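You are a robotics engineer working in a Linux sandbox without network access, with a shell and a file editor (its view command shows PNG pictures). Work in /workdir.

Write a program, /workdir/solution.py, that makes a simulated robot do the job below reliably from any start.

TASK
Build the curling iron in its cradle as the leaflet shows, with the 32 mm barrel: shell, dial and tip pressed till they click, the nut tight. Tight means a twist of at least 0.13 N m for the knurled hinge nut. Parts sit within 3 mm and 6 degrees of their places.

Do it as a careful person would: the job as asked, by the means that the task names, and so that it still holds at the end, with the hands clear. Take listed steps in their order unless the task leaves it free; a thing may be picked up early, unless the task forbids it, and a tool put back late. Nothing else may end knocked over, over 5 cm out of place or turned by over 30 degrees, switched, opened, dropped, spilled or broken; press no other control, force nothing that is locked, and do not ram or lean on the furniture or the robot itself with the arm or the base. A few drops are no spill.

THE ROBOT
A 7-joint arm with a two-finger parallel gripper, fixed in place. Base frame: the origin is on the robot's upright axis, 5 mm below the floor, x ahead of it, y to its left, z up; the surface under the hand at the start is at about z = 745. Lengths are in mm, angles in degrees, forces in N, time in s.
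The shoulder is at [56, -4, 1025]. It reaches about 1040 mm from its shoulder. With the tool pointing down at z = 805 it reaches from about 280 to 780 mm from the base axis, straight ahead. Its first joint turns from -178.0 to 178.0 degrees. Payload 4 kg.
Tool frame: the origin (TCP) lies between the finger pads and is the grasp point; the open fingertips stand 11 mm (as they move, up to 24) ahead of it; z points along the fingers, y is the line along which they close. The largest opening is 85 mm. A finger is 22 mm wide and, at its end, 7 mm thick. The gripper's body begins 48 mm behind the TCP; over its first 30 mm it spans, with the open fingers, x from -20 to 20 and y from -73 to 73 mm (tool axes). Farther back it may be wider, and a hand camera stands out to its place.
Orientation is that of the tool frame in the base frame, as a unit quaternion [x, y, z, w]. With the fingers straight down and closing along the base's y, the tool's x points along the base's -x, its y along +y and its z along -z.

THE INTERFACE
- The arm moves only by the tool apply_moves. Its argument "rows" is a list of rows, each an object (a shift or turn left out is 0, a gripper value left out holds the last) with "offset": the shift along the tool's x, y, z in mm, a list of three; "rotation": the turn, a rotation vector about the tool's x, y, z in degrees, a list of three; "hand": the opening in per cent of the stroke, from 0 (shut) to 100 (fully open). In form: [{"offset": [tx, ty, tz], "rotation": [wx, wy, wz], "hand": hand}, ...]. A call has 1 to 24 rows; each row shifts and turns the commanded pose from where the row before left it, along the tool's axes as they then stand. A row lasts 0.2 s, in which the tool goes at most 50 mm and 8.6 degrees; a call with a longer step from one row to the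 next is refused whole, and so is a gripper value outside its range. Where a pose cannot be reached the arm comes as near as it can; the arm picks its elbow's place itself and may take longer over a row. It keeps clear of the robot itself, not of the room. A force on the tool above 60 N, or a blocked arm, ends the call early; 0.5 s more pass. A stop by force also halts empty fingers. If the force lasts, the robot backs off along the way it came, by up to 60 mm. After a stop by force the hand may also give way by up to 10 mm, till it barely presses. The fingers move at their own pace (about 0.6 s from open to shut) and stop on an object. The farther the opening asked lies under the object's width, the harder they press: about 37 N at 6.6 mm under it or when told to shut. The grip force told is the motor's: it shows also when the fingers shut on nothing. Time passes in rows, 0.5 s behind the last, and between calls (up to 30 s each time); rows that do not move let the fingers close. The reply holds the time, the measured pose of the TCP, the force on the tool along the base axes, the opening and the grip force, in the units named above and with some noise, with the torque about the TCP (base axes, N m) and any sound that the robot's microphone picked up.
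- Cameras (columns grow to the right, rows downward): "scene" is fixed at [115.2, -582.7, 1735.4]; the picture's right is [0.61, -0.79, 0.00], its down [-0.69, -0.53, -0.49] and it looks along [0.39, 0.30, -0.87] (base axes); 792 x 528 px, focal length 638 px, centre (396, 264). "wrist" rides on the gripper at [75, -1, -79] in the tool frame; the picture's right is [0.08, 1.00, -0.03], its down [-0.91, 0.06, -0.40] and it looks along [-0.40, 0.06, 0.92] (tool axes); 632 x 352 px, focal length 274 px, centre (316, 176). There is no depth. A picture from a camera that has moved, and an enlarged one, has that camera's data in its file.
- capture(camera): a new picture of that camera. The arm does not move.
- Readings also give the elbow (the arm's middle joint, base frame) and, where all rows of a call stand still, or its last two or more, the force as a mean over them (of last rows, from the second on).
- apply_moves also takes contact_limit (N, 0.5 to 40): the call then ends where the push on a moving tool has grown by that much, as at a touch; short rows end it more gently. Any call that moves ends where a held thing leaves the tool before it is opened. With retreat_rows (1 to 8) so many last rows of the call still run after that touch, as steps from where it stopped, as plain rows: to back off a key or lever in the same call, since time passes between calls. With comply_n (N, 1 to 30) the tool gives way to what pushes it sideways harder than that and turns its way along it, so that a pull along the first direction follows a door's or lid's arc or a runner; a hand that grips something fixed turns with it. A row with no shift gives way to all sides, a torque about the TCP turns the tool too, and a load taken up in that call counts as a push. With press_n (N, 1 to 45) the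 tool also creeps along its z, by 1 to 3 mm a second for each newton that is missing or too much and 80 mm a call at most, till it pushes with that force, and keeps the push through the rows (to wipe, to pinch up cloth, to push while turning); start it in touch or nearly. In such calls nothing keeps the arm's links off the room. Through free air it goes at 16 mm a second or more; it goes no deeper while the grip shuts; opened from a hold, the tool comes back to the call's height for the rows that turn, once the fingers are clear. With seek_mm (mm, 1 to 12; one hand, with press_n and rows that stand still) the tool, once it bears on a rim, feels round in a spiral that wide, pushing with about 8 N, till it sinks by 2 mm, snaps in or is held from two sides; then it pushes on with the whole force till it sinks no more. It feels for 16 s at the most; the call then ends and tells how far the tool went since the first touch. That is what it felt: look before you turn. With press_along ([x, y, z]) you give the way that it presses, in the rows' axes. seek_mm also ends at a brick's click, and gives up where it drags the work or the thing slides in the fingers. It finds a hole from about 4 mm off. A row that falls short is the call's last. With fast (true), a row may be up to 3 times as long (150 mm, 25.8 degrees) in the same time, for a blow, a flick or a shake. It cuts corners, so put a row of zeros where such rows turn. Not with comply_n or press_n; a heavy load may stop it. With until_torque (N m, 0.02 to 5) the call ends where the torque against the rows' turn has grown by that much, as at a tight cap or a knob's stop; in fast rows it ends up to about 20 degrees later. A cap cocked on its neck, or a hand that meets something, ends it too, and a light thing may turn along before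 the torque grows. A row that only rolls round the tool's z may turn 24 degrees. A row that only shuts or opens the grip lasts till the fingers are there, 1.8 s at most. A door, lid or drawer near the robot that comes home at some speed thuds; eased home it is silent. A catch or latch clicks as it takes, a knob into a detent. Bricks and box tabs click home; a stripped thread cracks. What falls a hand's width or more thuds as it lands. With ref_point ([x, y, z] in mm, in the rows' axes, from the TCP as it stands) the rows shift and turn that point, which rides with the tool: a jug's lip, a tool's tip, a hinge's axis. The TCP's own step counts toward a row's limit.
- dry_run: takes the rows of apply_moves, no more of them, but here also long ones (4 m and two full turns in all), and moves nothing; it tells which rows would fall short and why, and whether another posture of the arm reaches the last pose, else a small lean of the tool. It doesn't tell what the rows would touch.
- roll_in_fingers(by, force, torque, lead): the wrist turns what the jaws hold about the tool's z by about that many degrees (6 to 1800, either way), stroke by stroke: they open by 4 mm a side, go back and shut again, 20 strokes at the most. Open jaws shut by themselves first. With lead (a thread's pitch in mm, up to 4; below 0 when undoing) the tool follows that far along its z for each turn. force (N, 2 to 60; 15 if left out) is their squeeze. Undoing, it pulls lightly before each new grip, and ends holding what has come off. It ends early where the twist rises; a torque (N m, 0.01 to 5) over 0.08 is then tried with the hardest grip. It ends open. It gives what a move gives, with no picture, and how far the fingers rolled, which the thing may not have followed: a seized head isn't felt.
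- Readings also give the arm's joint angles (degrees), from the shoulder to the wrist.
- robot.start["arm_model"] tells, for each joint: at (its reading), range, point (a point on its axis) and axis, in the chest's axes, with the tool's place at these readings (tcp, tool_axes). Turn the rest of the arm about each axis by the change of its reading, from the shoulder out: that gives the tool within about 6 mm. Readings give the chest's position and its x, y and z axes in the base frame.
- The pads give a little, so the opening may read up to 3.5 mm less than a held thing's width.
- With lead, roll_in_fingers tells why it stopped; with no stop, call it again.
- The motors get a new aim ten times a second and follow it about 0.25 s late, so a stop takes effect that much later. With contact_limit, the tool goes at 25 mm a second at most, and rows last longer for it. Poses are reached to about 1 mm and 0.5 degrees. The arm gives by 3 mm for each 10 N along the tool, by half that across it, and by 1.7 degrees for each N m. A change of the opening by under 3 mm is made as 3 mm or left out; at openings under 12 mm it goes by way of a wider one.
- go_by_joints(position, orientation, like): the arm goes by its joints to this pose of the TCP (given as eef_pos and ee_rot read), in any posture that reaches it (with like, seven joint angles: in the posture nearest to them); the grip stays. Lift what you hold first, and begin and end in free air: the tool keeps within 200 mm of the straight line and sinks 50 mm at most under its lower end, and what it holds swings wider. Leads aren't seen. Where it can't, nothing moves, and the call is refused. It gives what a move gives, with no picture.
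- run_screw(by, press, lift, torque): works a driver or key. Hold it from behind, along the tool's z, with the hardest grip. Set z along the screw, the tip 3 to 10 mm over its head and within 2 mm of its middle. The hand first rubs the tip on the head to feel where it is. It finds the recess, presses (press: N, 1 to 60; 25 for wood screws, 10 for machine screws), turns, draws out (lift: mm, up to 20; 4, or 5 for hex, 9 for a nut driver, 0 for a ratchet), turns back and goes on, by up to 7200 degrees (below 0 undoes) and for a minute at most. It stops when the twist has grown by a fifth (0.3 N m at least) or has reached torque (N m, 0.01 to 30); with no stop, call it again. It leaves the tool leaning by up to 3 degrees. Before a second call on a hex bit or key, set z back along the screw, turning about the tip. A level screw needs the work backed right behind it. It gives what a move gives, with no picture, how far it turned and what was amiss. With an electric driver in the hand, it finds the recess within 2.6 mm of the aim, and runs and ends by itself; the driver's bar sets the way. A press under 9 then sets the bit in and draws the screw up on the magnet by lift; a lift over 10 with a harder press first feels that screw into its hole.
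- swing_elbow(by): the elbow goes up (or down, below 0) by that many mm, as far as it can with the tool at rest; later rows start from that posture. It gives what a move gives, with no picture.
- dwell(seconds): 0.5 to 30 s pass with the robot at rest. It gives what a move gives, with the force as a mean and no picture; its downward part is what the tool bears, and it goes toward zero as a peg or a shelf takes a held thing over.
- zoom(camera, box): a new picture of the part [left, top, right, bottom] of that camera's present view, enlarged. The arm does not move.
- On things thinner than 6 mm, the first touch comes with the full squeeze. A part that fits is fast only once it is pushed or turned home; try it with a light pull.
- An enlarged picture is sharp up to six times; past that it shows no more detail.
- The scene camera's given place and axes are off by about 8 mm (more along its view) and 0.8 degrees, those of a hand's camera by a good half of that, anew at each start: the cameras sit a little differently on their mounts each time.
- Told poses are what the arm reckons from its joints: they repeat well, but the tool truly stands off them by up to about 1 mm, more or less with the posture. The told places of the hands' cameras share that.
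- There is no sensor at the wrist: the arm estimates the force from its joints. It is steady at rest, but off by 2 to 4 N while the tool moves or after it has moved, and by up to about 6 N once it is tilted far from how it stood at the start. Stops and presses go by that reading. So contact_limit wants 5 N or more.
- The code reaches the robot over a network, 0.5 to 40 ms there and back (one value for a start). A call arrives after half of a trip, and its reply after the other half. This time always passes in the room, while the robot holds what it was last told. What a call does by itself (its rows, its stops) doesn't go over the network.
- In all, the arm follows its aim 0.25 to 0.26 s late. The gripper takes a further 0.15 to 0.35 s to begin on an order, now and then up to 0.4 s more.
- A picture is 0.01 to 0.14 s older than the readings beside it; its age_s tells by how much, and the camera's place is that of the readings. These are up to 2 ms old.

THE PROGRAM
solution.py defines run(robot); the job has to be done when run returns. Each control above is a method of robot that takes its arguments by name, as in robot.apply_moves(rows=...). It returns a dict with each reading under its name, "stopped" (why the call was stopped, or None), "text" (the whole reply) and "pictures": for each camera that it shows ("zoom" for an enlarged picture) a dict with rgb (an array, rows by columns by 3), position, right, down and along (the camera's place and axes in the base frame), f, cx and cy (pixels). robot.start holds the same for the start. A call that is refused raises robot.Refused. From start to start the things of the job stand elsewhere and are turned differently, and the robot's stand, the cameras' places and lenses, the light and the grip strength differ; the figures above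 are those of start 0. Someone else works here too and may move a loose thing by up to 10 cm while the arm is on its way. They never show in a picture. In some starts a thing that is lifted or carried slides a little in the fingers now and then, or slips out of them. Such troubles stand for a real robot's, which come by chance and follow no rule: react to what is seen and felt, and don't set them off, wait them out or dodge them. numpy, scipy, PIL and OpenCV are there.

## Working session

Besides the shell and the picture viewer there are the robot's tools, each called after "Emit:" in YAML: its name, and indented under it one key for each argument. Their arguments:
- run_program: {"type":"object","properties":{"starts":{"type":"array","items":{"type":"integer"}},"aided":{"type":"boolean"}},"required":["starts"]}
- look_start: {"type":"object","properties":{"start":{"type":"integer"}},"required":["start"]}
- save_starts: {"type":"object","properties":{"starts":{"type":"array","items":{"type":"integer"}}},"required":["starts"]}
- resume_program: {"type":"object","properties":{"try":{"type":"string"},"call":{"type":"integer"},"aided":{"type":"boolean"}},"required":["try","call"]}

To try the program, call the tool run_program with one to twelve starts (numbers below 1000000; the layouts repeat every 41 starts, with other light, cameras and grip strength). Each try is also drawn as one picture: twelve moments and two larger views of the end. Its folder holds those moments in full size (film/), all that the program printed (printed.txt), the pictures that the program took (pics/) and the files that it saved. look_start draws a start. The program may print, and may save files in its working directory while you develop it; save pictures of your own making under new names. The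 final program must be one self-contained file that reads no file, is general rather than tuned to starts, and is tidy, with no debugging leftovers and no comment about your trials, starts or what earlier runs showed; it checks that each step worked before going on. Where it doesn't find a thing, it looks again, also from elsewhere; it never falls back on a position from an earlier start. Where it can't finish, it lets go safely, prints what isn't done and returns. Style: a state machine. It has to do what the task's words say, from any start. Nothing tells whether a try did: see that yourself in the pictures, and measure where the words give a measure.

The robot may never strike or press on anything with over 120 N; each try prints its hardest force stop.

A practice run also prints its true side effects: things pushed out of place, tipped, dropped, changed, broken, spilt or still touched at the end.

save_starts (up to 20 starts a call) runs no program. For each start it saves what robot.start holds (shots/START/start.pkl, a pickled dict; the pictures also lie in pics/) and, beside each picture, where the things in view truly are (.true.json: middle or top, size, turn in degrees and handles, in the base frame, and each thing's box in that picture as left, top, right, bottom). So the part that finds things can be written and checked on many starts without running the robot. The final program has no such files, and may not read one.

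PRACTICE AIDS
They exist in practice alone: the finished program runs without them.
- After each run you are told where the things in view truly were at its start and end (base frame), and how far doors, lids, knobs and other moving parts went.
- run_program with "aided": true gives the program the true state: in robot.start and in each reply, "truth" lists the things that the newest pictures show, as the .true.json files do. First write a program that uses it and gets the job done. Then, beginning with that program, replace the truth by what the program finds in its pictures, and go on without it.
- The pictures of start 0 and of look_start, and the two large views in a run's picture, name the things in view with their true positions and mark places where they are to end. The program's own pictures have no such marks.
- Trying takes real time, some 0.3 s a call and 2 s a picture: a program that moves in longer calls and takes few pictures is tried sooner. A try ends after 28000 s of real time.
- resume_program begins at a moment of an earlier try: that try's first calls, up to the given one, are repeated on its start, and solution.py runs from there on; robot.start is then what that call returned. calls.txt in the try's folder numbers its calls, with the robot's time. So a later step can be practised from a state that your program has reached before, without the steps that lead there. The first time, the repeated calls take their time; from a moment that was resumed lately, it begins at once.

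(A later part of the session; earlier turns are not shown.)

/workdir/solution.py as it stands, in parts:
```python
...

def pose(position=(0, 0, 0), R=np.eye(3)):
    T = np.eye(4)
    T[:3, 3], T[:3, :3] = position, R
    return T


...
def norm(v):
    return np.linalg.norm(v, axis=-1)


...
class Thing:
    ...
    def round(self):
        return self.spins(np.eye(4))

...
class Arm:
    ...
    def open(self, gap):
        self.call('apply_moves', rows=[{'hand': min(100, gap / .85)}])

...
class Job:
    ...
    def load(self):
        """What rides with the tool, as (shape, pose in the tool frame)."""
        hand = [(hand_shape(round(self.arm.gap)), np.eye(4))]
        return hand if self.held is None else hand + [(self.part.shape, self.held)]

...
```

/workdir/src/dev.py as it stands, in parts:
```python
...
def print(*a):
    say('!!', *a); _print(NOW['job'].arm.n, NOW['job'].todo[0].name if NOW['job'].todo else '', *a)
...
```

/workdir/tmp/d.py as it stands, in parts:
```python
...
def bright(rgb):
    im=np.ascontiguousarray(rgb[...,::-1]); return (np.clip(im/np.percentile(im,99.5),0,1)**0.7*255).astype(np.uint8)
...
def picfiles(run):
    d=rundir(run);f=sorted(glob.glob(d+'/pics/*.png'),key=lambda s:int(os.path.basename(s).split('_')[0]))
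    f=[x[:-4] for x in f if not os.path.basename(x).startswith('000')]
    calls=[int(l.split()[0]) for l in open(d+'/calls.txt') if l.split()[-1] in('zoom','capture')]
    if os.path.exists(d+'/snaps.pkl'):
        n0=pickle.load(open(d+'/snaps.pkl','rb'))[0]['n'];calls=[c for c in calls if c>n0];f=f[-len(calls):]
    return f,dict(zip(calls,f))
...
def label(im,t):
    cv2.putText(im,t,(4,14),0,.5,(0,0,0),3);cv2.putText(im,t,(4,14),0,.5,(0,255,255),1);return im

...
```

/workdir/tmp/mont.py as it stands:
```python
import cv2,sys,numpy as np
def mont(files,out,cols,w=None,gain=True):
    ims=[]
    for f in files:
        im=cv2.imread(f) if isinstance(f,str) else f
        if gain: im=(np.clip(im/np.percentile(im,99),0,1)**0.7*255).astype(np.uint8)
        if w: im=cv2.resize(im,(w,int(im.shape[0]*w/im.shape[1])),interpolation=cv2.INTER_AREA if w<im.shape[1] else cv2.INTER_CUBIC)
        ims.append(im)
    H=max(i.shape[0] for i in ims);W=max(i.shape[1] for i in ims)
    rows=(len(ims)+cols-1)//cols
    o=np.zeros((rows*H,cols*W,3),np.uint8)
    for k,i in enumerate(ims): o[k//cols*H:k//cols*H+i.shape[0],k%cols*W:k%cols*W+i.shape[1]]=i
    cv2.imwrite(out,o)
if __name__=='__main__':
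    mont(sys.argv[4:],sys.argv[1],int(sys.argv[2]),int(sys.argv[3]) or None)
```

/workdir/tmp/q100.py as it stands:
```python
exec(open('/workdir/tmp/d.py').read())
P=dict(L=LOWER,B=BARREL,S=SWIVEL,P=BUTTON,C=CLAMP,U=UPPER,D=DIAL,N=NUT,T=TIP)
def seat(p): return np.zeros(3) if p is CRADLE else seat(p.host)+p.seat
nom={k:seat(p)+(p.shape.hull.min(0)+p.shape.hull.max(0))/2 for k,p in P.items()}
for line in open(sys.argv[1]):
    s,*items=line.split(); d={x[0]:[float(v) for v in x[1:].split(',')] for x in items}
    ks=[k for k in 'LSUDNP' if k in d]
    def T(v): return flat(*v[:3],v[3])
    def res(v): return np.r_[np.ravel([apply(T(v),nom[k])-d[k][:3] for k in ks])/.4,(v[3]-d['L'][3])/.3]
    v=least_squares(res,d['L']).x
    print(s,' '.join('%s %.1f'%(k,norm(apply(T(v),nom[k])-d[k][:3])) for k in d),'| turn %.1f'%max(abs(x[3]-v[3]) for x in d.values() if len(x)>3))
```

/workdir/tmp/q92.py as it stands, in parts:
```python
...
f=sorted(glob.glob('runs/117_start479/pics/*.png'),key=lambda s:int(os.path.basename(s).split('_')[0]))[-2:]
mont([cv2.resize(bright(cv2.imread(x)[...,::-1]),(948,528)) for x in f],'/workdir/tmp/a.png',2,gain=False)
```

Emit:
run_program:
  starts: [505,506,507,508,509,510,511,512,513,514,525,531]

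```text
start 505: the program ran to its end; ended at 1249 s after 956 calls; force stops 0; side effects: none; picture: runs/123_start505/film.png
truly, at the start (base frame, mm): lower handle shell middle [633.0, -328.0, 768.0], turned 108.0 degrees; medium barrel middle [481.0, 297.0, 760.0], turned 92.0 degrees; control board middle [493.0, -420.0, 761.0], turned -99.0 degrees; cord swivel middle [410.0, -252.0, 752.0], turned 65.0 degrees; power button middle [391.0, 455.0, 753.0], turned 41.0 degrees; iron clamp middle [366.0, -20.0, 757.0], turned -60.0 degrees; upper handle shell middle [497.0, -542.0, 752.0], turned 180.0 degrees; heat dial middle [347.0, 187.0, 750.0], turned -146.0 degrees; knurled hinge nut middle [773.0, -424.0, 750.0], turned -66.0 degrees; cool tip middle [336.0, 288.0, 759.0], turned -158.0 degrees
truly, at the end (base frame, mm): lower handle shell middle [544.0, -103.0, 785.0], turned -86.0 degrees; medium barrel middle [534.0, 41.0, 778.0], turned -98.0 degrees; cord swivel middle [552.0, -202.0, 777.0], turned -86.0 degrees; iron clamp middle [523.0, -38.0, 787.0], turned -86.0 degrees; upper handle shell middle [545.0, -117.0, 786.0], turned -86.0 degrees; heat dial middle [543.0, -87.0, 802.0], turned -85.0 degrees; knurled hinge nut middle [538.0, -15.0, 806.0], turned 30.0 degrees; cool tip middle [526.0, 140.0, 778.0], turned -11.0 degrees; leaflet middle [723.0, 38.0, 876.0], turned -86.0 degrees
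insert: the upper shell does not go in
The curling iron is built.

start 506: the program ran to its end; ended at 1289 s after 989 calls; force stops 0; side effects: none; picture: runs/123_start506/film.png
truly, at the start (base frame, mm): lower handle shell middle [537.0, -378.0, 763.0], turned -85.0 degrees; medium barrel middle [494.0, 256.0, 755.0], turned 84.0 degrees; control board middle [286.0, -389.0, 756.0], turned -150.0 degrees; cord swivel middle [443.0, -406.0, 747.0], turned 39.0 degrees; power button middle [388.0, 424.0, 748.0], turned -167.0 degrees; iron clamp middle [385.0, -132.0, 752.0], turned 91.0 degrees; upper handle shell middle [301.0, -514.0, 747.0], turned -167.0 degrees; heat dial middle [355.0, -403.0, 745.0], turned 147.0 degrees; knurled hinge nut middle [413.0, 93.0, 745.0], turned 130.0 degrees; cool tip middle [398.0, 364.0, 754.0], turned 175.0 degrees
truly, at the end (base frame, mm): lower handle shell middle [507.0, -147.0, 780.0], turned -97.0 degrees; medium barrel middle [524.0, -4.0, 773.0], turned -112.0 degrees; cord swivel middle [496.0, -245.0, 772.0], turned -96.0 degrees; power button middle [503.0, -190.0, 785.0], turned -85.0 degrees; iron clamp middle [498.0, -79.0, 782.0], turned -97.0 degrees; upper handle shell middle [506.0, -161.0, 781.0], turned -97.0 degrees; heat dial middle [510.0, -131.0, 797.0], turned -97.0 degrees; knurled hinge nut middle [518.0, -59.0, 801.0], turned -145.0 degrees; cool tip middle [535.0, 95.0, 772.0], turned 147.0 degrees; leaflet middle [785.0, -172.0, 871.0], turned -102.0 degrees
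insert: the upper shell does not go in
approach: the dial is no longer where it was
The curling iron is built.

start 507: the program ran to its end; ended at 1120 s after 811 calls; force stops 0; side effects: none; picture: runs/123_start507/film.png
truly, at the start (base frame, mm): lower handle shell middle [487.0, -670.0, 764.0], turned 99.0 degrees; medium barrel middle [700.0, 15.0, 756.0], turned 59.0 degrees; control board middle [318.0, -489.0, 758.0], turned -141.0 degrees; cord swivel middle [285.0, -371.0, 749.0], turned 149.0 degrees; power button middle [609.0, -73.0, 749.0], turned 27.0 degrees; iron clamp middle [413.0, -185.0, 753.0], turned 51.0 degrees; upper handle shell middle [373.0, -579.0, 748.0], turned -105.0 degrees; heat dial middle [165.0, -465.0, 747.0], turned 140.0 degrees; knurled hinge nut middle [654.0, -255.0, 747.0], turned 159.0 degrees; cool tip middle [619.0, 97.0, 755.0], turned 164.0 degrees
truly, at the end (base frame, mm): lower handle shell middle [503.0, -362.0, 781.0], turned -125.0 degrees; medium barrel middle [585.0, -243.0, 774.0], turned -127.0 degrees; cord swivel middle [448.0, -443.0, 774.0], turned -125.0 degrees; iron clamp middle [527.0, -298.0, 783.0], turned -125.0 degrees; upper handle shell middle [495.0, -373.0, 783.0], turned -125.0 degrees; heat dial middle [513.0, -349.0, 798.0], turned -124.0 degrees; knurled hinge nut middle [553.0, -290.0, 803.0], turned -114.0 degrees; cool tip middle [641.0, -161.0, 774.0], turned -41.0 degrees
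approach: the lower shell is no longer where it was
check: the clamp does not sit as it should
The curling iron is built.

start 508: the program ran to its end; ended at 1079 s after 745 calls; force stops 0; side effects: none; picture: runs/123_start508/film.png
truly, at the start (base frame, mm): lower handle shell middle [609.0, -425.0, 771.0], turned 73.0 degrees; medium barrel middle [690.0, 47.0, 763.0], turned 58.0 degrees; control board middle [329.0, -458.0, 764.0], turned -147.0 degrees; cord swivel middle [301.0, -235.0, 755.0], turned -120.0 degrees; power button middle [474.0, 34.0, 756.0], turned -74.0 degrees; iron clamp middle [448.0, -209.0, 760.0], turned -125.0 degrees; upper handle shell middle [437.0, -710.0, 755.0], turned -39.0 degrees; heat dial middle [371.0, -174.0, 754.0], turned 40.0 degrees; knurled hinge nut middle [323.0, -370.0, 754.0], turned -93.0 degrees; cool tip middle [572.0, 182.0, 762.0], turned 152.0 degrees
truly, at the end (base frame, mm): lower handle shell middle [506.0, -341.0, 788.0], turned -121.0 degrees; medium barrel middle [580.0, -217.0, 781.0], turned -132.0 degrees; cord swivel middle [456.0, -425.0, 780.0], turned -121.0 degrees; iron clamp middle [526.0, -276.0, 790.0], turned -121.0 degrees; upper handle shell middle [499.0, -353.0, 789.0], turned -121.0 degrees; heat dial middle [515.0, -328.0, 805.0], turned -121.0 degrees; knurled hinge nut middle [551.0, -265.0, 809.0], turned -30.0 degrees; cool tip middle [631.0, -132.0, 781.0], turned 30.0 degrees
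The curling iron is built.

start 509: the program ran to its end; ended at 1033 s after 721 calls; force stops 0; side effects: none; picture: runs/123_start509/film.png
truly, at the start (base frame, mm): lower handle shell middle [456.0, -531.0, 760.0], turned -96.0 degrees; medium barrel middle [586.0, 138.0, 752.0], turned 71.0 degrees; control board middle [638.0, -521.0, 753.0], turned -8.0 degrees; cord swivel middle [224.0, -525.0, 744.0], turned -70.0 degrees; power button middle [292.0, -212.0, 745.0], turned 90.0 degrees; iron clamp middle [386.0, -188.0, 749.0], turned -101.0 degrees; upper handle shell middle [320.0, -406.0, 744.0], turned -5.0 degrees; heat dial middle [593.0, -208.0, 742.0], turned -87.0 degrees; knurled hinge nut middle [403.0, 32.0, 742.0], turned 73.0 degrees; cool tip middle [420.0, 121.0, 751.0], turned 177.0 degrees; leaflet middle [755.0, -182.0, 868.0], turned -103.0 degrees
truly, at the end (base frame, mm): lower handle shell middle [518.0, -267.0, 777.0], turned -103.0 degrees; medium barrel middle [551.0, -127.0, 769.0], turned -133.0 degrees; cord swivel middle [496.0, -364.0, 769.0], turned -103.0 degrees; power button middle [508.0, -311.0, 782.0], turned 165.0 degrees; iron clamp middle [517.0, -199.0, 779.0], turned -104.0 degrees; upper handle shell middle [515.0, -281.0, 778.0], turned -103.0 degrees; heat dial middle [522.0, -252.0, 794.0], turned -104.0 degrees; knurled hinge nut middle [538.0, -181.0, 798.0], turned 150.0 degrees; cool tip middle [573.0, -30.0, 769.0], turned 87.0 degrees
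The curling iron is built.

start 510: the program ran to its end; ended at 1101 s after 779 calls; force stops 0; side effects: none; picture: runs/123_start510/film.png
truly, at the start (base frame, mm): lower handle shell middle [353.0, -728.0, 765.0], turned 11.0 degrees; medium barrel middle [708.0, -10.0, 757.0], turned 51.0 degrees; control board middle [227.0, -471.0, 759.0], turned -144.0 degrees; cord swivel middle [288.0, -372.0, 750.0], turned -16.0 degrees; power button middle [525.0, 18.0, 750.0], turned 141.0 degrees; iron clamp middle [427.0, -213.0, 754.0], turned -118.0 degrees; upper handle shell middle [204.0, -637.0, 749.0], turned -50.0 degrees; heat dial middle [318.0, -516.0, 748.0], turned -101.0 degrees; knurled hinge nut middle [585.0, 98.0, 748.0], turned 171.0 degrees; cool tip middle [680.0, 112.0, 756.0], turned 170.0 degrees; thin barrel middle [601.0, 8.0, 756.0], turned 54.0 degrees; thick barrel middle [763.0, -84.0, 760.0], turned 33.0 degrees
truly, at the end (base frame, mm): lower handle shell middle [455.0, -386.0, 782.0], turned -126.0 degrees; medium barrel middle [540.0, -270.0, 775.0], turned -133.0 degrees; cord swivel middle [398.0, -466.0, 775.0], turned -126.0 degrees; power button middle [431.0, -422.0, 787.0], turned -166.0 degrees; iron clamp middle [481.0, -323.0, 784.0], turned -127.0 degrees; upper handle shell middle [447.0, -398.0, 784.0], turned -126.0 degrees; heat dial middle [466.0, -373.0, 799.0], turned -126.0 degrees; knurled hinge nut middle [508.0, -315.0, 804.0], turned -134.0 degrees; cool tip middle [599.0, -190.0, 775.0], turned 89.0 degrees; leaflet middle [633.0, -471.0, 874.0], turned -136.0 degrees
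The curling iron is built.

start 511: the program ran to its end; ended at 1039 s after 718 calls; force stops 0; side effects: none; picture: runs/123_start511/film.png
truly, at the start (base frame, mm): lower handle shell middle [405.0, -754.0, 761.0], turned -53.0 degrees; medium barrel middle [507.0, -104.0, 753.0], turned 57.0 degrees; control board middle [330.0, -575.0, 754.0], turned 42.0 degrees; cord swivel middle [9.0, -465.0, 745.0], turned 109.0 degrees; power button middle [326.0, -142.0, 746.0], turned -45.0 degrees; iron clamp middle [299.0, -95.0, 750.0], turned 62.0 degrees; upper handle shell middle [121.0, -448.0, 745.0], turned -120.0 degrees; heat dial middle [505.0, 96.0, 743.0], turned -130.0 degrees; knurled hinge nut middle [235.0, -591.0, 743.0], turned 151.0 degrees; cool tip middle [452.0, 58.0, 752.0], turned 178.0 degrees; leaflet middle [557.0, -535.0, 869.0], turned -126.0 degrees; thin barrel middle [434.0, -43.0, 751.0], turned 44.0 degrees; thick barrel middle [619.0, -122.0, 756.0], turned 43.0 degrees
truly, at the end (base frame, mm): lower handle shell middle [301.0, -440.0, 778.0], turned -128.0 degrees; medium barrel middle [390.0, -328.0, 771.0], turned 146.0 degrees; cord swivel middle [239.0, -518.0, 770.0], turned -129.0 degrees; power button middle [274.0, -475.0, 783.0], turned 6.0 degrees; iron clamp middle [329.0, -378.0, 780.0], turned -129.0 degrees; upper handle shell middle [292.0, -451.0, 779.0], turned -129.0 degrees; heat dial middle [310.0, -428.0, 795.0], turned -128.0 degrees; knurled hinge nut middle [355.0, -371.0, 799.0], turned 173.0 degrees; cool tip middle [452.0, -250.0, 771.0], turned 148.0 degrees
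approach: the dial is no longer where it was
The curling iron is built.

start 512: the program ran to its end; ended at 1071 s after 780 calls; force stops 0; side effects: none; picture: runs/123_start512/film.png
truly, at the start (base frame, mm): lower handle shell middle [376.0, -597.0, 767.0], turned -77.0 degrees; medium barrel middle [686.0, 31.0, 759.0], turned 62.0 degrees; control board middle [544.0, -389.0, 760.0], turned 77.0 degrees; cord swivel middle [256.0, -468.0, 751.0], turned -40.0 degrees; power button middle [171.0, -467.0, 752.0], turned 105.0 degrees; iron clamp middle [410.0, -171.0, 756.0], turned -93.0 degrees; upper handle shell middle [177.0, -575.0, 751.0], turned -125.0 degrees; heat dial middle [585.0, -76.0, 750.0], turned -83.0 degrees; knurled hinge nut middle [708.0, 176.0, 750.0], turned 101.0 degrees; cool tip middle [583.0, 200.0, 758.0], turned 172.0 degrees; leaflet middle [712.0, -466.0, 875.0], turned -115.0 degrees; thin barrel middle [554.0, 45.0, 757.0], turned 69.0 degrees; thick barrel middle [732.0, -73.0, 762.0], turned 56.0 degrees
truly, at the end (base frame, mm): lower handle shell middle [483.0, -344.0, 784.0], turned -122.0 degrees; medium barrel middle [559.0, -222.0, 777.0], turned 161.0 degrees; cord swivel middle [432.0, -428.0, 776.0], turned -122.0 degrees; power button middle [461.0, -382.0, 789.0], turned 164.0 degrees; iron clamp middle [504.0, -279.0, 786.0], turned -122.0 degrees; upper handle shell middle [476.0, -356.0, 785.0], turned -122.0 degrees; heat dial middle [492.0, -331.0, 801.0], turned -121.0 degrees; knurled hinge nut middle [530.0, -270.0, 805.0], turned 162.0 degrees; cool tip middle [611.0, -137.0, 777.0], turned -36.0 degrees
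carry: the upper shell slid in the fingers
approach: the nut is no longer where it was
The curling iron is built.

start 513: the program ran to its end; ended at 1044 s after 726 calls; force stops 0; side effects: none; picture: runs/123_start513/film.png
truly, at the start (base frame, mm): lower handle shell middle [301.0, -772.0, 768.0], turned -147.0 degrees; medium barrel middle [649.0, -16.0, 760.0], turned 43.0 degrees; control board middle [399.0, -532.0, 761.0], turned 55.0 degrees; cord swivel middle [240.0, -503.0, 752.0], turned 177.0 degrees; power button middle [402.0, -202.0, 753.0], turned -142.0 degrees; iron clamp middle [273.0, -223.0, 757.0], turned -111.0 degrees; upper handle shell middle [107.0, -655.0, 752.0], turned -152.0 degrees; heat dial middle [543.0, 61.0, 750.0], turned 48.0 degrees; knurled hinge nut middle [23.0, -552.0, 750.0], turned 138.0 degrees; cool tip middle [563.0, 145.0, 759.0], turned 137.0 degrees
truly, at the end (base frame, mm): lower handle shell middle [426.0, -387.0, 785.0], turned -126.0 degrees; medium barrel middle [511.0, -271.0, 778.0], turned -131.0 degrees; cord swivel middle [368.0, -467.0, 777.0], turned -127.0 degrees; iron clamp middle [452.0, -323.0, 787.0], turned -126.0 degrees; upper handle shell middle [418.0, -398.0, 786.0], turned -126.0 degrees; heat dial middle [435.0, -375.0, 802.0], turned -126.0 degrees; knurled hinge nut middle [478.0, -316.0, 806.0], turned -166.0 degrees; cool tip middle [570.0, -190.0, 778.0], turned -49.0 degrees
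The curling iron is built.

start 514: the program ran to its end; ended at 1053 s after 723 calls; force stops 0; side effects: none; picture: runs/123_start514/film.png
truly, at the start (base frame, mm): lower handle shell middle [283.0, -767.0, 759.0], turned 1.0 degrees; medium barrel middle [587.0, -122.0, 752.0], turned 59.0 degrees; control board middle [112.0, -587.0, 753.0], turned -134.0 degrees; cord swivel middle [28.0, -514.0, 744.0], turned -87.0 degrees; power button middle [283.0, -607.0, 744.0], turned 38.0 degrees; iron clamp middle [268.0, -350.0, 748.0], turned -108.0 degrees; upper handle shell middle [166.0, -723.0, 743.0], turned 57.0 degrees; heat dial middle [492.0, 4.0, 742.0], turned 177.0 degrees; knurled hinge nut middle [516.0, 82.0, 742.0], turned -61.0 degrees; cool tip middle [566.0, 46.0, 750.0], turned 162.0 degrees
truly, at the end (base frame, mm): lower handle shell middle [353.0, -471.0, 776.0], turned -130.0 degrees; medium barrel middle [446.0, -361.0, 769.0], turned -139.0 degrees; cord swivel middle [289.0, -547.0, 769.0], turned -130.0 degrees; iron clamp middle [384.0, -409.0, 778.0], turned -131.0 degrees; upper handle shell middle [344.0, -481.0, 778.0], turned -130.0 degrees; heat dial middle [364.0, -459.0, 793.0], turned -130.0 degrees; knurled hinge nut middle [410.0, -404.0, 798.0], turned -9.0 degrees; cool tip middle [511.0, -285.0, 769.0], turned 172.0 degrees
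The curling iron is built.

start 525: the program ran to its end; ended at 1024 s after 714 calls; force stops 0; side effects: none; picture: runs/123_start525/film.png
truly, at the start (base frame, mm): lower handle shell middle [128.0, -842.0, 770.0], turned 9.0 degrees; medium barrel middle [551.0, -300.0, 762.0], turned 39.0 degrees; control board middle [-10.0, -558.0, 763.0], turned 13.0 degrees; cord swivel middle [122.0, -372.0, 754.0], turned 49.0 degrees; power button middle [33.0, -696.0, 755.0], turned 78.0 degrees; iron clamp middle [184.0, -398.0, 759.0], turned -130.0 degrees; upper handle shell middle [71.0, -785.0, 754.0], turned -170.0 degrees; heat dial middle [309.0, -411.0, 752.0], turned -8.0 degrees; knurled hinge nut middle [317.0, -256.0, 752.0], turned -9.0 degrees; cool tip middle [511.0, -159.0, 761.0], turned 154.0 degrees; thin barrel middle [469.0, -279.0, 760.0], turned 36.0 degrees; leaflet middle [458.0, -648.0, 878.0], turned -145.0 degrees
truly, at the end (base frame, mm): lower handle shell middle [246.0, -573.0, 787.0], turned -144.0 degrees; medium barrel middle [362.0, -489.0, 780.0], turned 126.0 degrees; cord swivel middle [165.0, -631.0, 779.0], turned -144.0 degrees; power button middle [210.0, -599.0, 792.0], turned 115.0 degrees; iron clamp middle [290.0, -521.0, 789.0], turned -145.0 degrees; upper handle shell middle [234.0, -581.0, 788.0], turned -145.0 degrees; heat dial middle [259.0, -564.0, 804.0], turned -144.0 degrees; knurled hinge nut middle [317.0, -522.0, 808.0], turned 25.0 degrees
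The curling iron is built.

start 531: the program ran to its end; ended at 1088 s after 732 calls; force stops 0; side effects: none; picture: runs/123_start531/film.png
truly, at the start (base frame, mm): lower handle shell middle [485.0, -585.0, 761.0], turned 54.0 degrees; medium barrel middle [627.0, -239.0, 753.0], turned 50.0 degrees; control board middle [267.0, -841.0, 755.0], turned 33.0 degrees; cord swivel middle [150.0, -499.0, 746.0], turned -98.0 degrees; power button middle [404.0, -174.0, 746.0], turned 148.0 degrees; iron clamp middle [332.0, -384.0, 750.0], turned 40.0 degrees; upper handle shell middle [61.0, -668.0, 745.0], turned 88.0 degrees; heat dial middle [132.0, -611.0, 744.0], turned 65.0 degrees; knurled hinge nut middle [469.0, -152.0, 744.0], turned -169.0 degrees; cool tip middle [521.0, -155.0, 752.0], turned 147.0 degrees
truly, at the end (base frame, mm): lower handle shell middle [377.0, -564.0, 778.0], turned -132.0 degrees; medium barrel middle [473.0, -456.0, 771.0], turned -178.0 degrees; cord swivel middle [311.0, -638.0, 770.0], turned -132.0 degrees; power button middle [349.0, -597.0, 783.0], turned -178.0 degrees; iron clamp middle [410.0, -503.0, 780.0], turned -133.0 degrees; upper handle shell middle [368.0, -574.0, 779.0], turned -132.0 degrees; heat dial middle [389.0, -552.0, 795.0], turned -132.0 degrees; knurled hinge nut middle [436.0, -498.0, 800.0], turned -122.0 degrees; cool tip middle [540.0, -382.0, 771.0], turned -63.0 degrees
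approach: the lower shell is no longer where it was
The curling iron is built.
```

```bash
cd /workdir && cat > tmp/end123.txt <<'E'
505 L544,-103,785,-86 B534,41,778 S552,-202,777,-86 C523,-38,787,-86 U545,-117,786,-86 D543,-87,802,-85 N538,-15,806 T526,140,778
506 L507,-147,780,-97 B524,-4,773 S496,-245,772,-96 P503,-190,785 C498,-79,782,-97 U506,-161,781,-97 D510,-131,797,-97 N518,-59,801 T535,95,772
507 L503,-362,781,-125 B585,-243,774 S448,-443,774,-125 C527,-298,783,-125 U495,-373,783,-125 D513,-349,798,-124 N553,-290,803 T641,-161,774
508 L506,-341,788,-121 B580,-217,781 S456,-425,780,-121 C526,-276,790,-121 U499,-353,789,-121 D515,-328,805,-121 N551,-265,809 T631,-132,781
509 L518,-267,777,-103 B551,-127,769 S496,-364,769,-103 P508,-311,782 C517,-199,779,-104 U515,-281,778,-103 D522,-252,794,-104 N538,-181,798 T573,-30,769
510 L455,-386,782,-126 B540,-270,775 S398,-466,775,-126 P431,-422,787 C481,-323,784,-127 U447,-398,784,-126 D466,-373,799,-126 N508,-315,804 T599,-190,775
511 L301,-440,778,-128 B390,-328,771 S239,-518,770,-129 P274,-475,783 C329,-378,780,-129 U292,-451,779,-129 D310,-428,795,-128 N355,-371,799 T452,-250,771
512 L483,-344,784,-122 B559,-222,777 S432,-428,776,-122 P461,-382,789 C504,-279,786,-122 U476,-356,785,-122 D492,-331,801,-121 N530,-270,805 T611,-137,777
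513 L426,-387,785,-126 B511,-271,778 S368,-467,777,-127 C452,-323,787,-126 U418,-398,786,-126 D435,-375,802,-126 N478,-316,806 T570,-190,778
514 L353,-471,776,-130 B446,-361,769 S289,-547,769,-130 C384,-409,778,-131 U344,-481,778,-130 D364,-459,793,-130 N410,-404,798 T511,-285,769
525 L246,-573,787,-144 B362,-489,780 S165,-631,779,-144 P210,-599,792 C290,-521,789,-145 U234,-581,788,-145 D259,-564,804,-144 N317,-522,808
531 L377,-564,778,-132 B473,-456,771 S311,-638,770,-132 P349,-597,783 C410,-503,780,-133 U368,-574,779,-132 D389,-552,795,-132 N436,-498,800 T540,-382,771
E
python3 tmp/q100.py tmp/end123.txt; grep -l "upper shell does not go in" runs/*/printed.txt | tr '\n' ' '; echo; ls -d runs/0[6-9]* runs/1* | wc -l; cmp solution.py tmp/final_122.py && echo same
cat > tmp/q101.py <<'E'
exec(open('/workdir/tmp/d.py').read())
ims=[]
for s in (505,506):
    run='123_%d'%s; f,byc=picfiles(run); C=sorted(byc)
    P={c:json.load(open(byc[c]+'.json')) for c in C}
    # the longest stay of the camera at one place: the insertion tries
    best=max(C,key=lambda c:sum(norm(np.subtract(P[d]['position'],P[c]['position']))<6 and 0<=d-c<140 for d in C)*(c>250))
    near=[d for d in C if norm(np.subtract(P[d]['position'],P[best]['position']))<6 and 0<=d-best<140]
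    before=[d for d in C if best-45<d<best]; after=[d for d in C if near[-1]<d<near[-1]+75]
    print(s,near,[round(P[d]['position'][2],1) for d in near[::3]],'before',[(d,round(P[d]['position'][2])) for d in before[-4:]],'after',after)
    for d in near[:3]+after[:3]: ims.append(label(cv2.resize(bright(cv2.imread(byc[d]+'.png')[...,::-1]),(474,264)),'%d %d'%(s,d)))
mont(ims,'/workdir/tmp/a.png',3,gain=False)
E
python3 tmp/q101.py
```

```text
505 L 0.5 B 0.8 S 0.8 C 1.7 U 0.3 D 0.2 N 0.3 T 1.1 | turn 0.8
506 L 0.7 B 1.0 S 0.4 P 0.7 C 1.6 U 0.3 D 0.5 N 0.3 T 1.7 | turn 0.8
507 L 0.5 B 0.5 S 0.7 C 1.0 U 0.7 D 0.7 N 1.1 T 1.2 | turn 0.6
508 L 0.3 B 0.7 S 0.8 C 1.3 U 0.2 D 1.0 N 0.6 T 1.3 | turn 0.2
509 L 0.8 B 0.6 S 0.5 P 0.7 C 1.7 U 0.1 D 0.4 N 0.4 T 0.6 | turn 1.0
510 L 1.0 B 0.8 S 0.1 P 1.1 C 0.9 U 1.0 D 0.7 N 0.8 T 1.5 | turn 1.0
511 L 0.8 B 1.3 S 0.8 P 0.6 C 1.9 U 0.3 D 0.7 N 0.3 T 2.1 | turn 0.8
512 L 0.8 B 0.9 S 0.6 P 0.6 C 1.5 U 0.4 D 0.3 N 0.7 T 1.6 | turn 0.8
513 L 0.5 B 0.7 S 0.4 C 2.3 U 0.6 D 0.9 N 0.3 T 0.9 | turn 0.9
514 L 0.5 B 0.2 S 0.7 C 2.3 U 0.8 D 0.7 N 0.7 T 0.5 | turn 0.8
525 L 0.8 B 0.9 S 0.7 P 0.2 C 1.7 U 0.5 D 0.4 N 0.5 | turn 0.7
531 L 0.4 B 0.9 S 1.1 P 0.9 C 2.2 U 0.5 D 0.8 N 1.1 T 0.8 | turn 1.2
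runs/034_start8/printed.txt runs/035_start56/printed.txt runs/052_start136/printed.txt runs/053_start140/printed.txt runs/057_start213/printed.txt runs/059_start223/printed.txt runs/123_start505/printed.txt runs/123_start506/printed.txt 
272
same
505 [474, 475, 476, 506, 507, 508, 532, 533, 534, 555, 556, 557, 578, 579, 580] [892.4, 891.2, 890.9, 892.2, 892.0] before [(435, 931), (451, 898), (452, 898), (453, 898)] after [601, 602, 605, 609, 610, 613, 622, 623, 627, 633, 634, 637, 638, 639, 645, 646, 647, 651, 652, 653, 654]
506 [445, 446, 447, 469, 470, 471, 496, 497, 498, 524, 525, 526, 557, 558, 559] [892.4, 891.7, 888.4, 889.0, 888.1] before [(430, 930), (431, 930), (432, 930), (433, 930)] after [590, 591, 592, 612, 613, 617, 620, 621, 624, 633]
```

View /workdir/tmp/a.png

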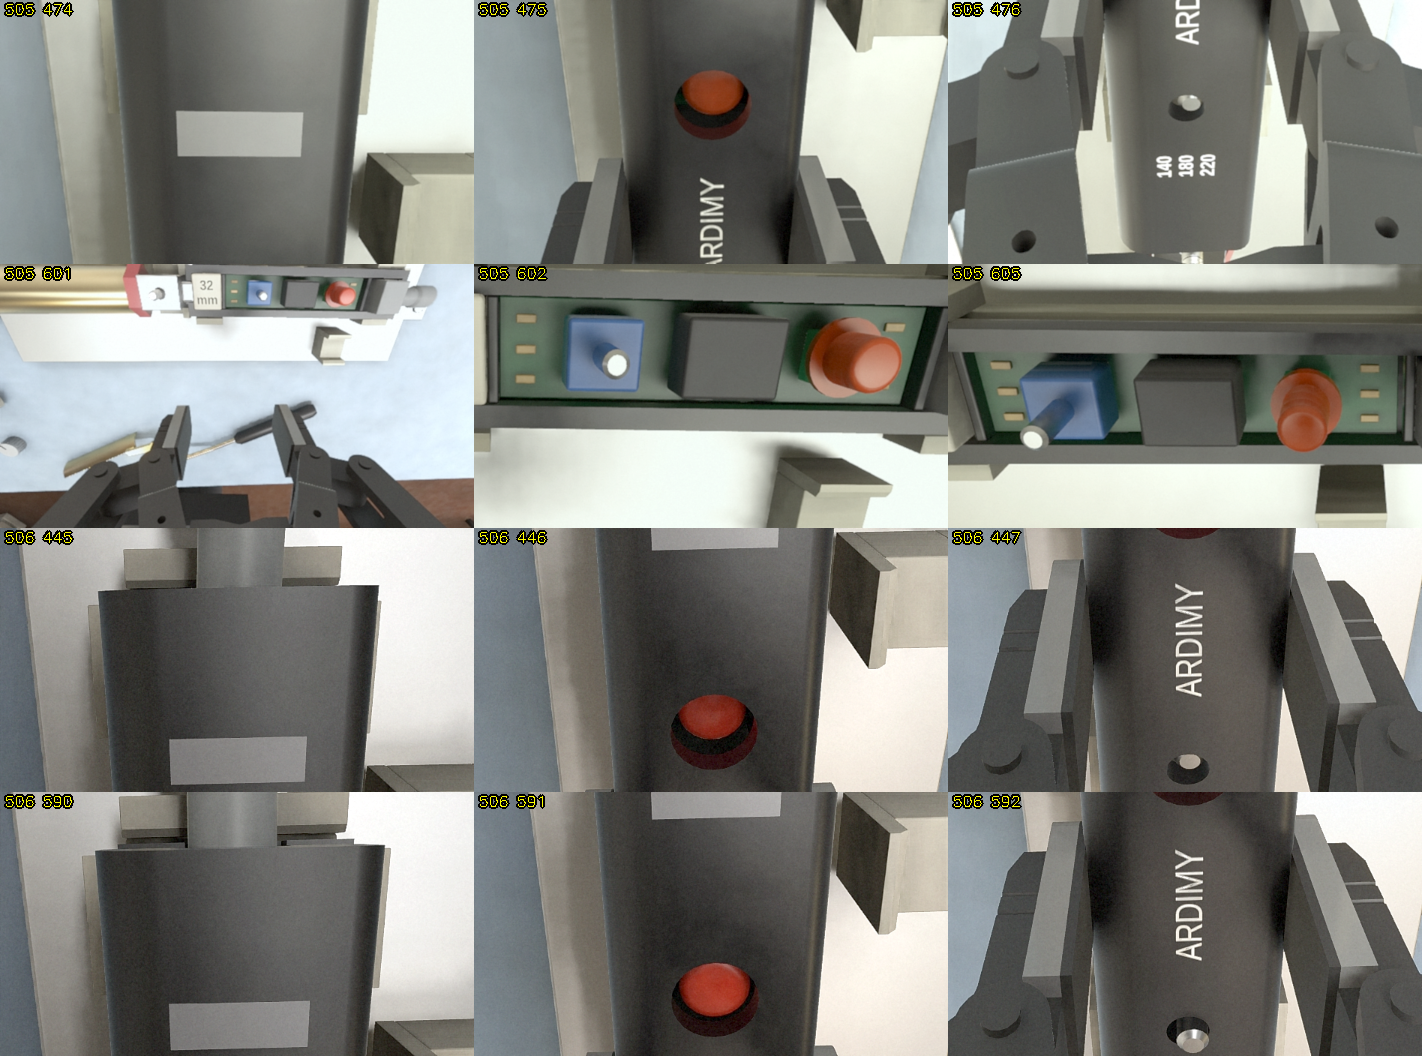

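```bash
cd /workdir && cmp solution.py tmp/final_122.py && echo identical && python3 -m py_compile solution.py && wc -l solution.py && grep -nE "truth|open\(|pickle|imwrite|\.save\(|np\.load" solution.py | head; ls runs | sort -n | tail -3; for r in 122 123; do for f in $(find runs/$r* -name printed.txt | sort); do echo "$f: $(tail -1 $f)"; done; done
```

```text
identical
2134 solution.py
1112:    def open(self, gap):
1116:        self.open(0)
1756:        arm.open(85)
1834:        arm.open(self.grasp.opening)
1864:            arm.open(grasp.opening)
1894:            arm.open(self.grasp.opening)
1910:        arm.open(self.grasp.opening)
2011:            arm.open(self.grasp.opening)
2020:        arm.open(self.grasp.width + 8)
2060:                arm.open(width + 10)
123_start514
123_start525
123_start531
runs/122_start483/printed.txt: The curling iron is built.
runs/122_start484/printed.txt: The curling iron is built.
runs/122_start485/printed.txt: The curling iron is built.
runs/122_start486/printed.txt: The curling iron is built.
runs/122_start487/printed.txt: The curling iron is built.
runs/122_start488/printed.txt: The curling iron is built.
runs/122_start501/printed.txt: The curling iron is built.
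runs/122_start502/printed.txt: The curling iron is built.
runs/122_start503/printed.txt: The curling iron is built.
runs/122_start504/printed.txt: The curling iron is built.
runs/122_start517/printed.txt: The curling iron is built.
runs/122_start520/printed.txt: The curling iron is built.
runs/123_start505/printed.txt: The curling iron is built.
runs/123_start506/printed.txt: The curling iron is built.
runs/123_start507/printed.txt: The curling iron is built.
runs/123_start508/printed.txt: The curling iron is built.
runs/123_start509/printed.txt: The curling iron is built.
runs/123_start510/printed.txt: The curling iron is built.
runs/123_start511/printed.txt: The curling iron is built.
runs/123_start512/printed.txt: The curling iron is built.
runs/123_start513/printed.txt: The curling iron is built.
runs/123_start514/printed.txt: The curling iron is built.
runs/123_start525/printed.txt: The curling iron is built.
runs/123_start531/printed.txt: The curling iron is built.
```

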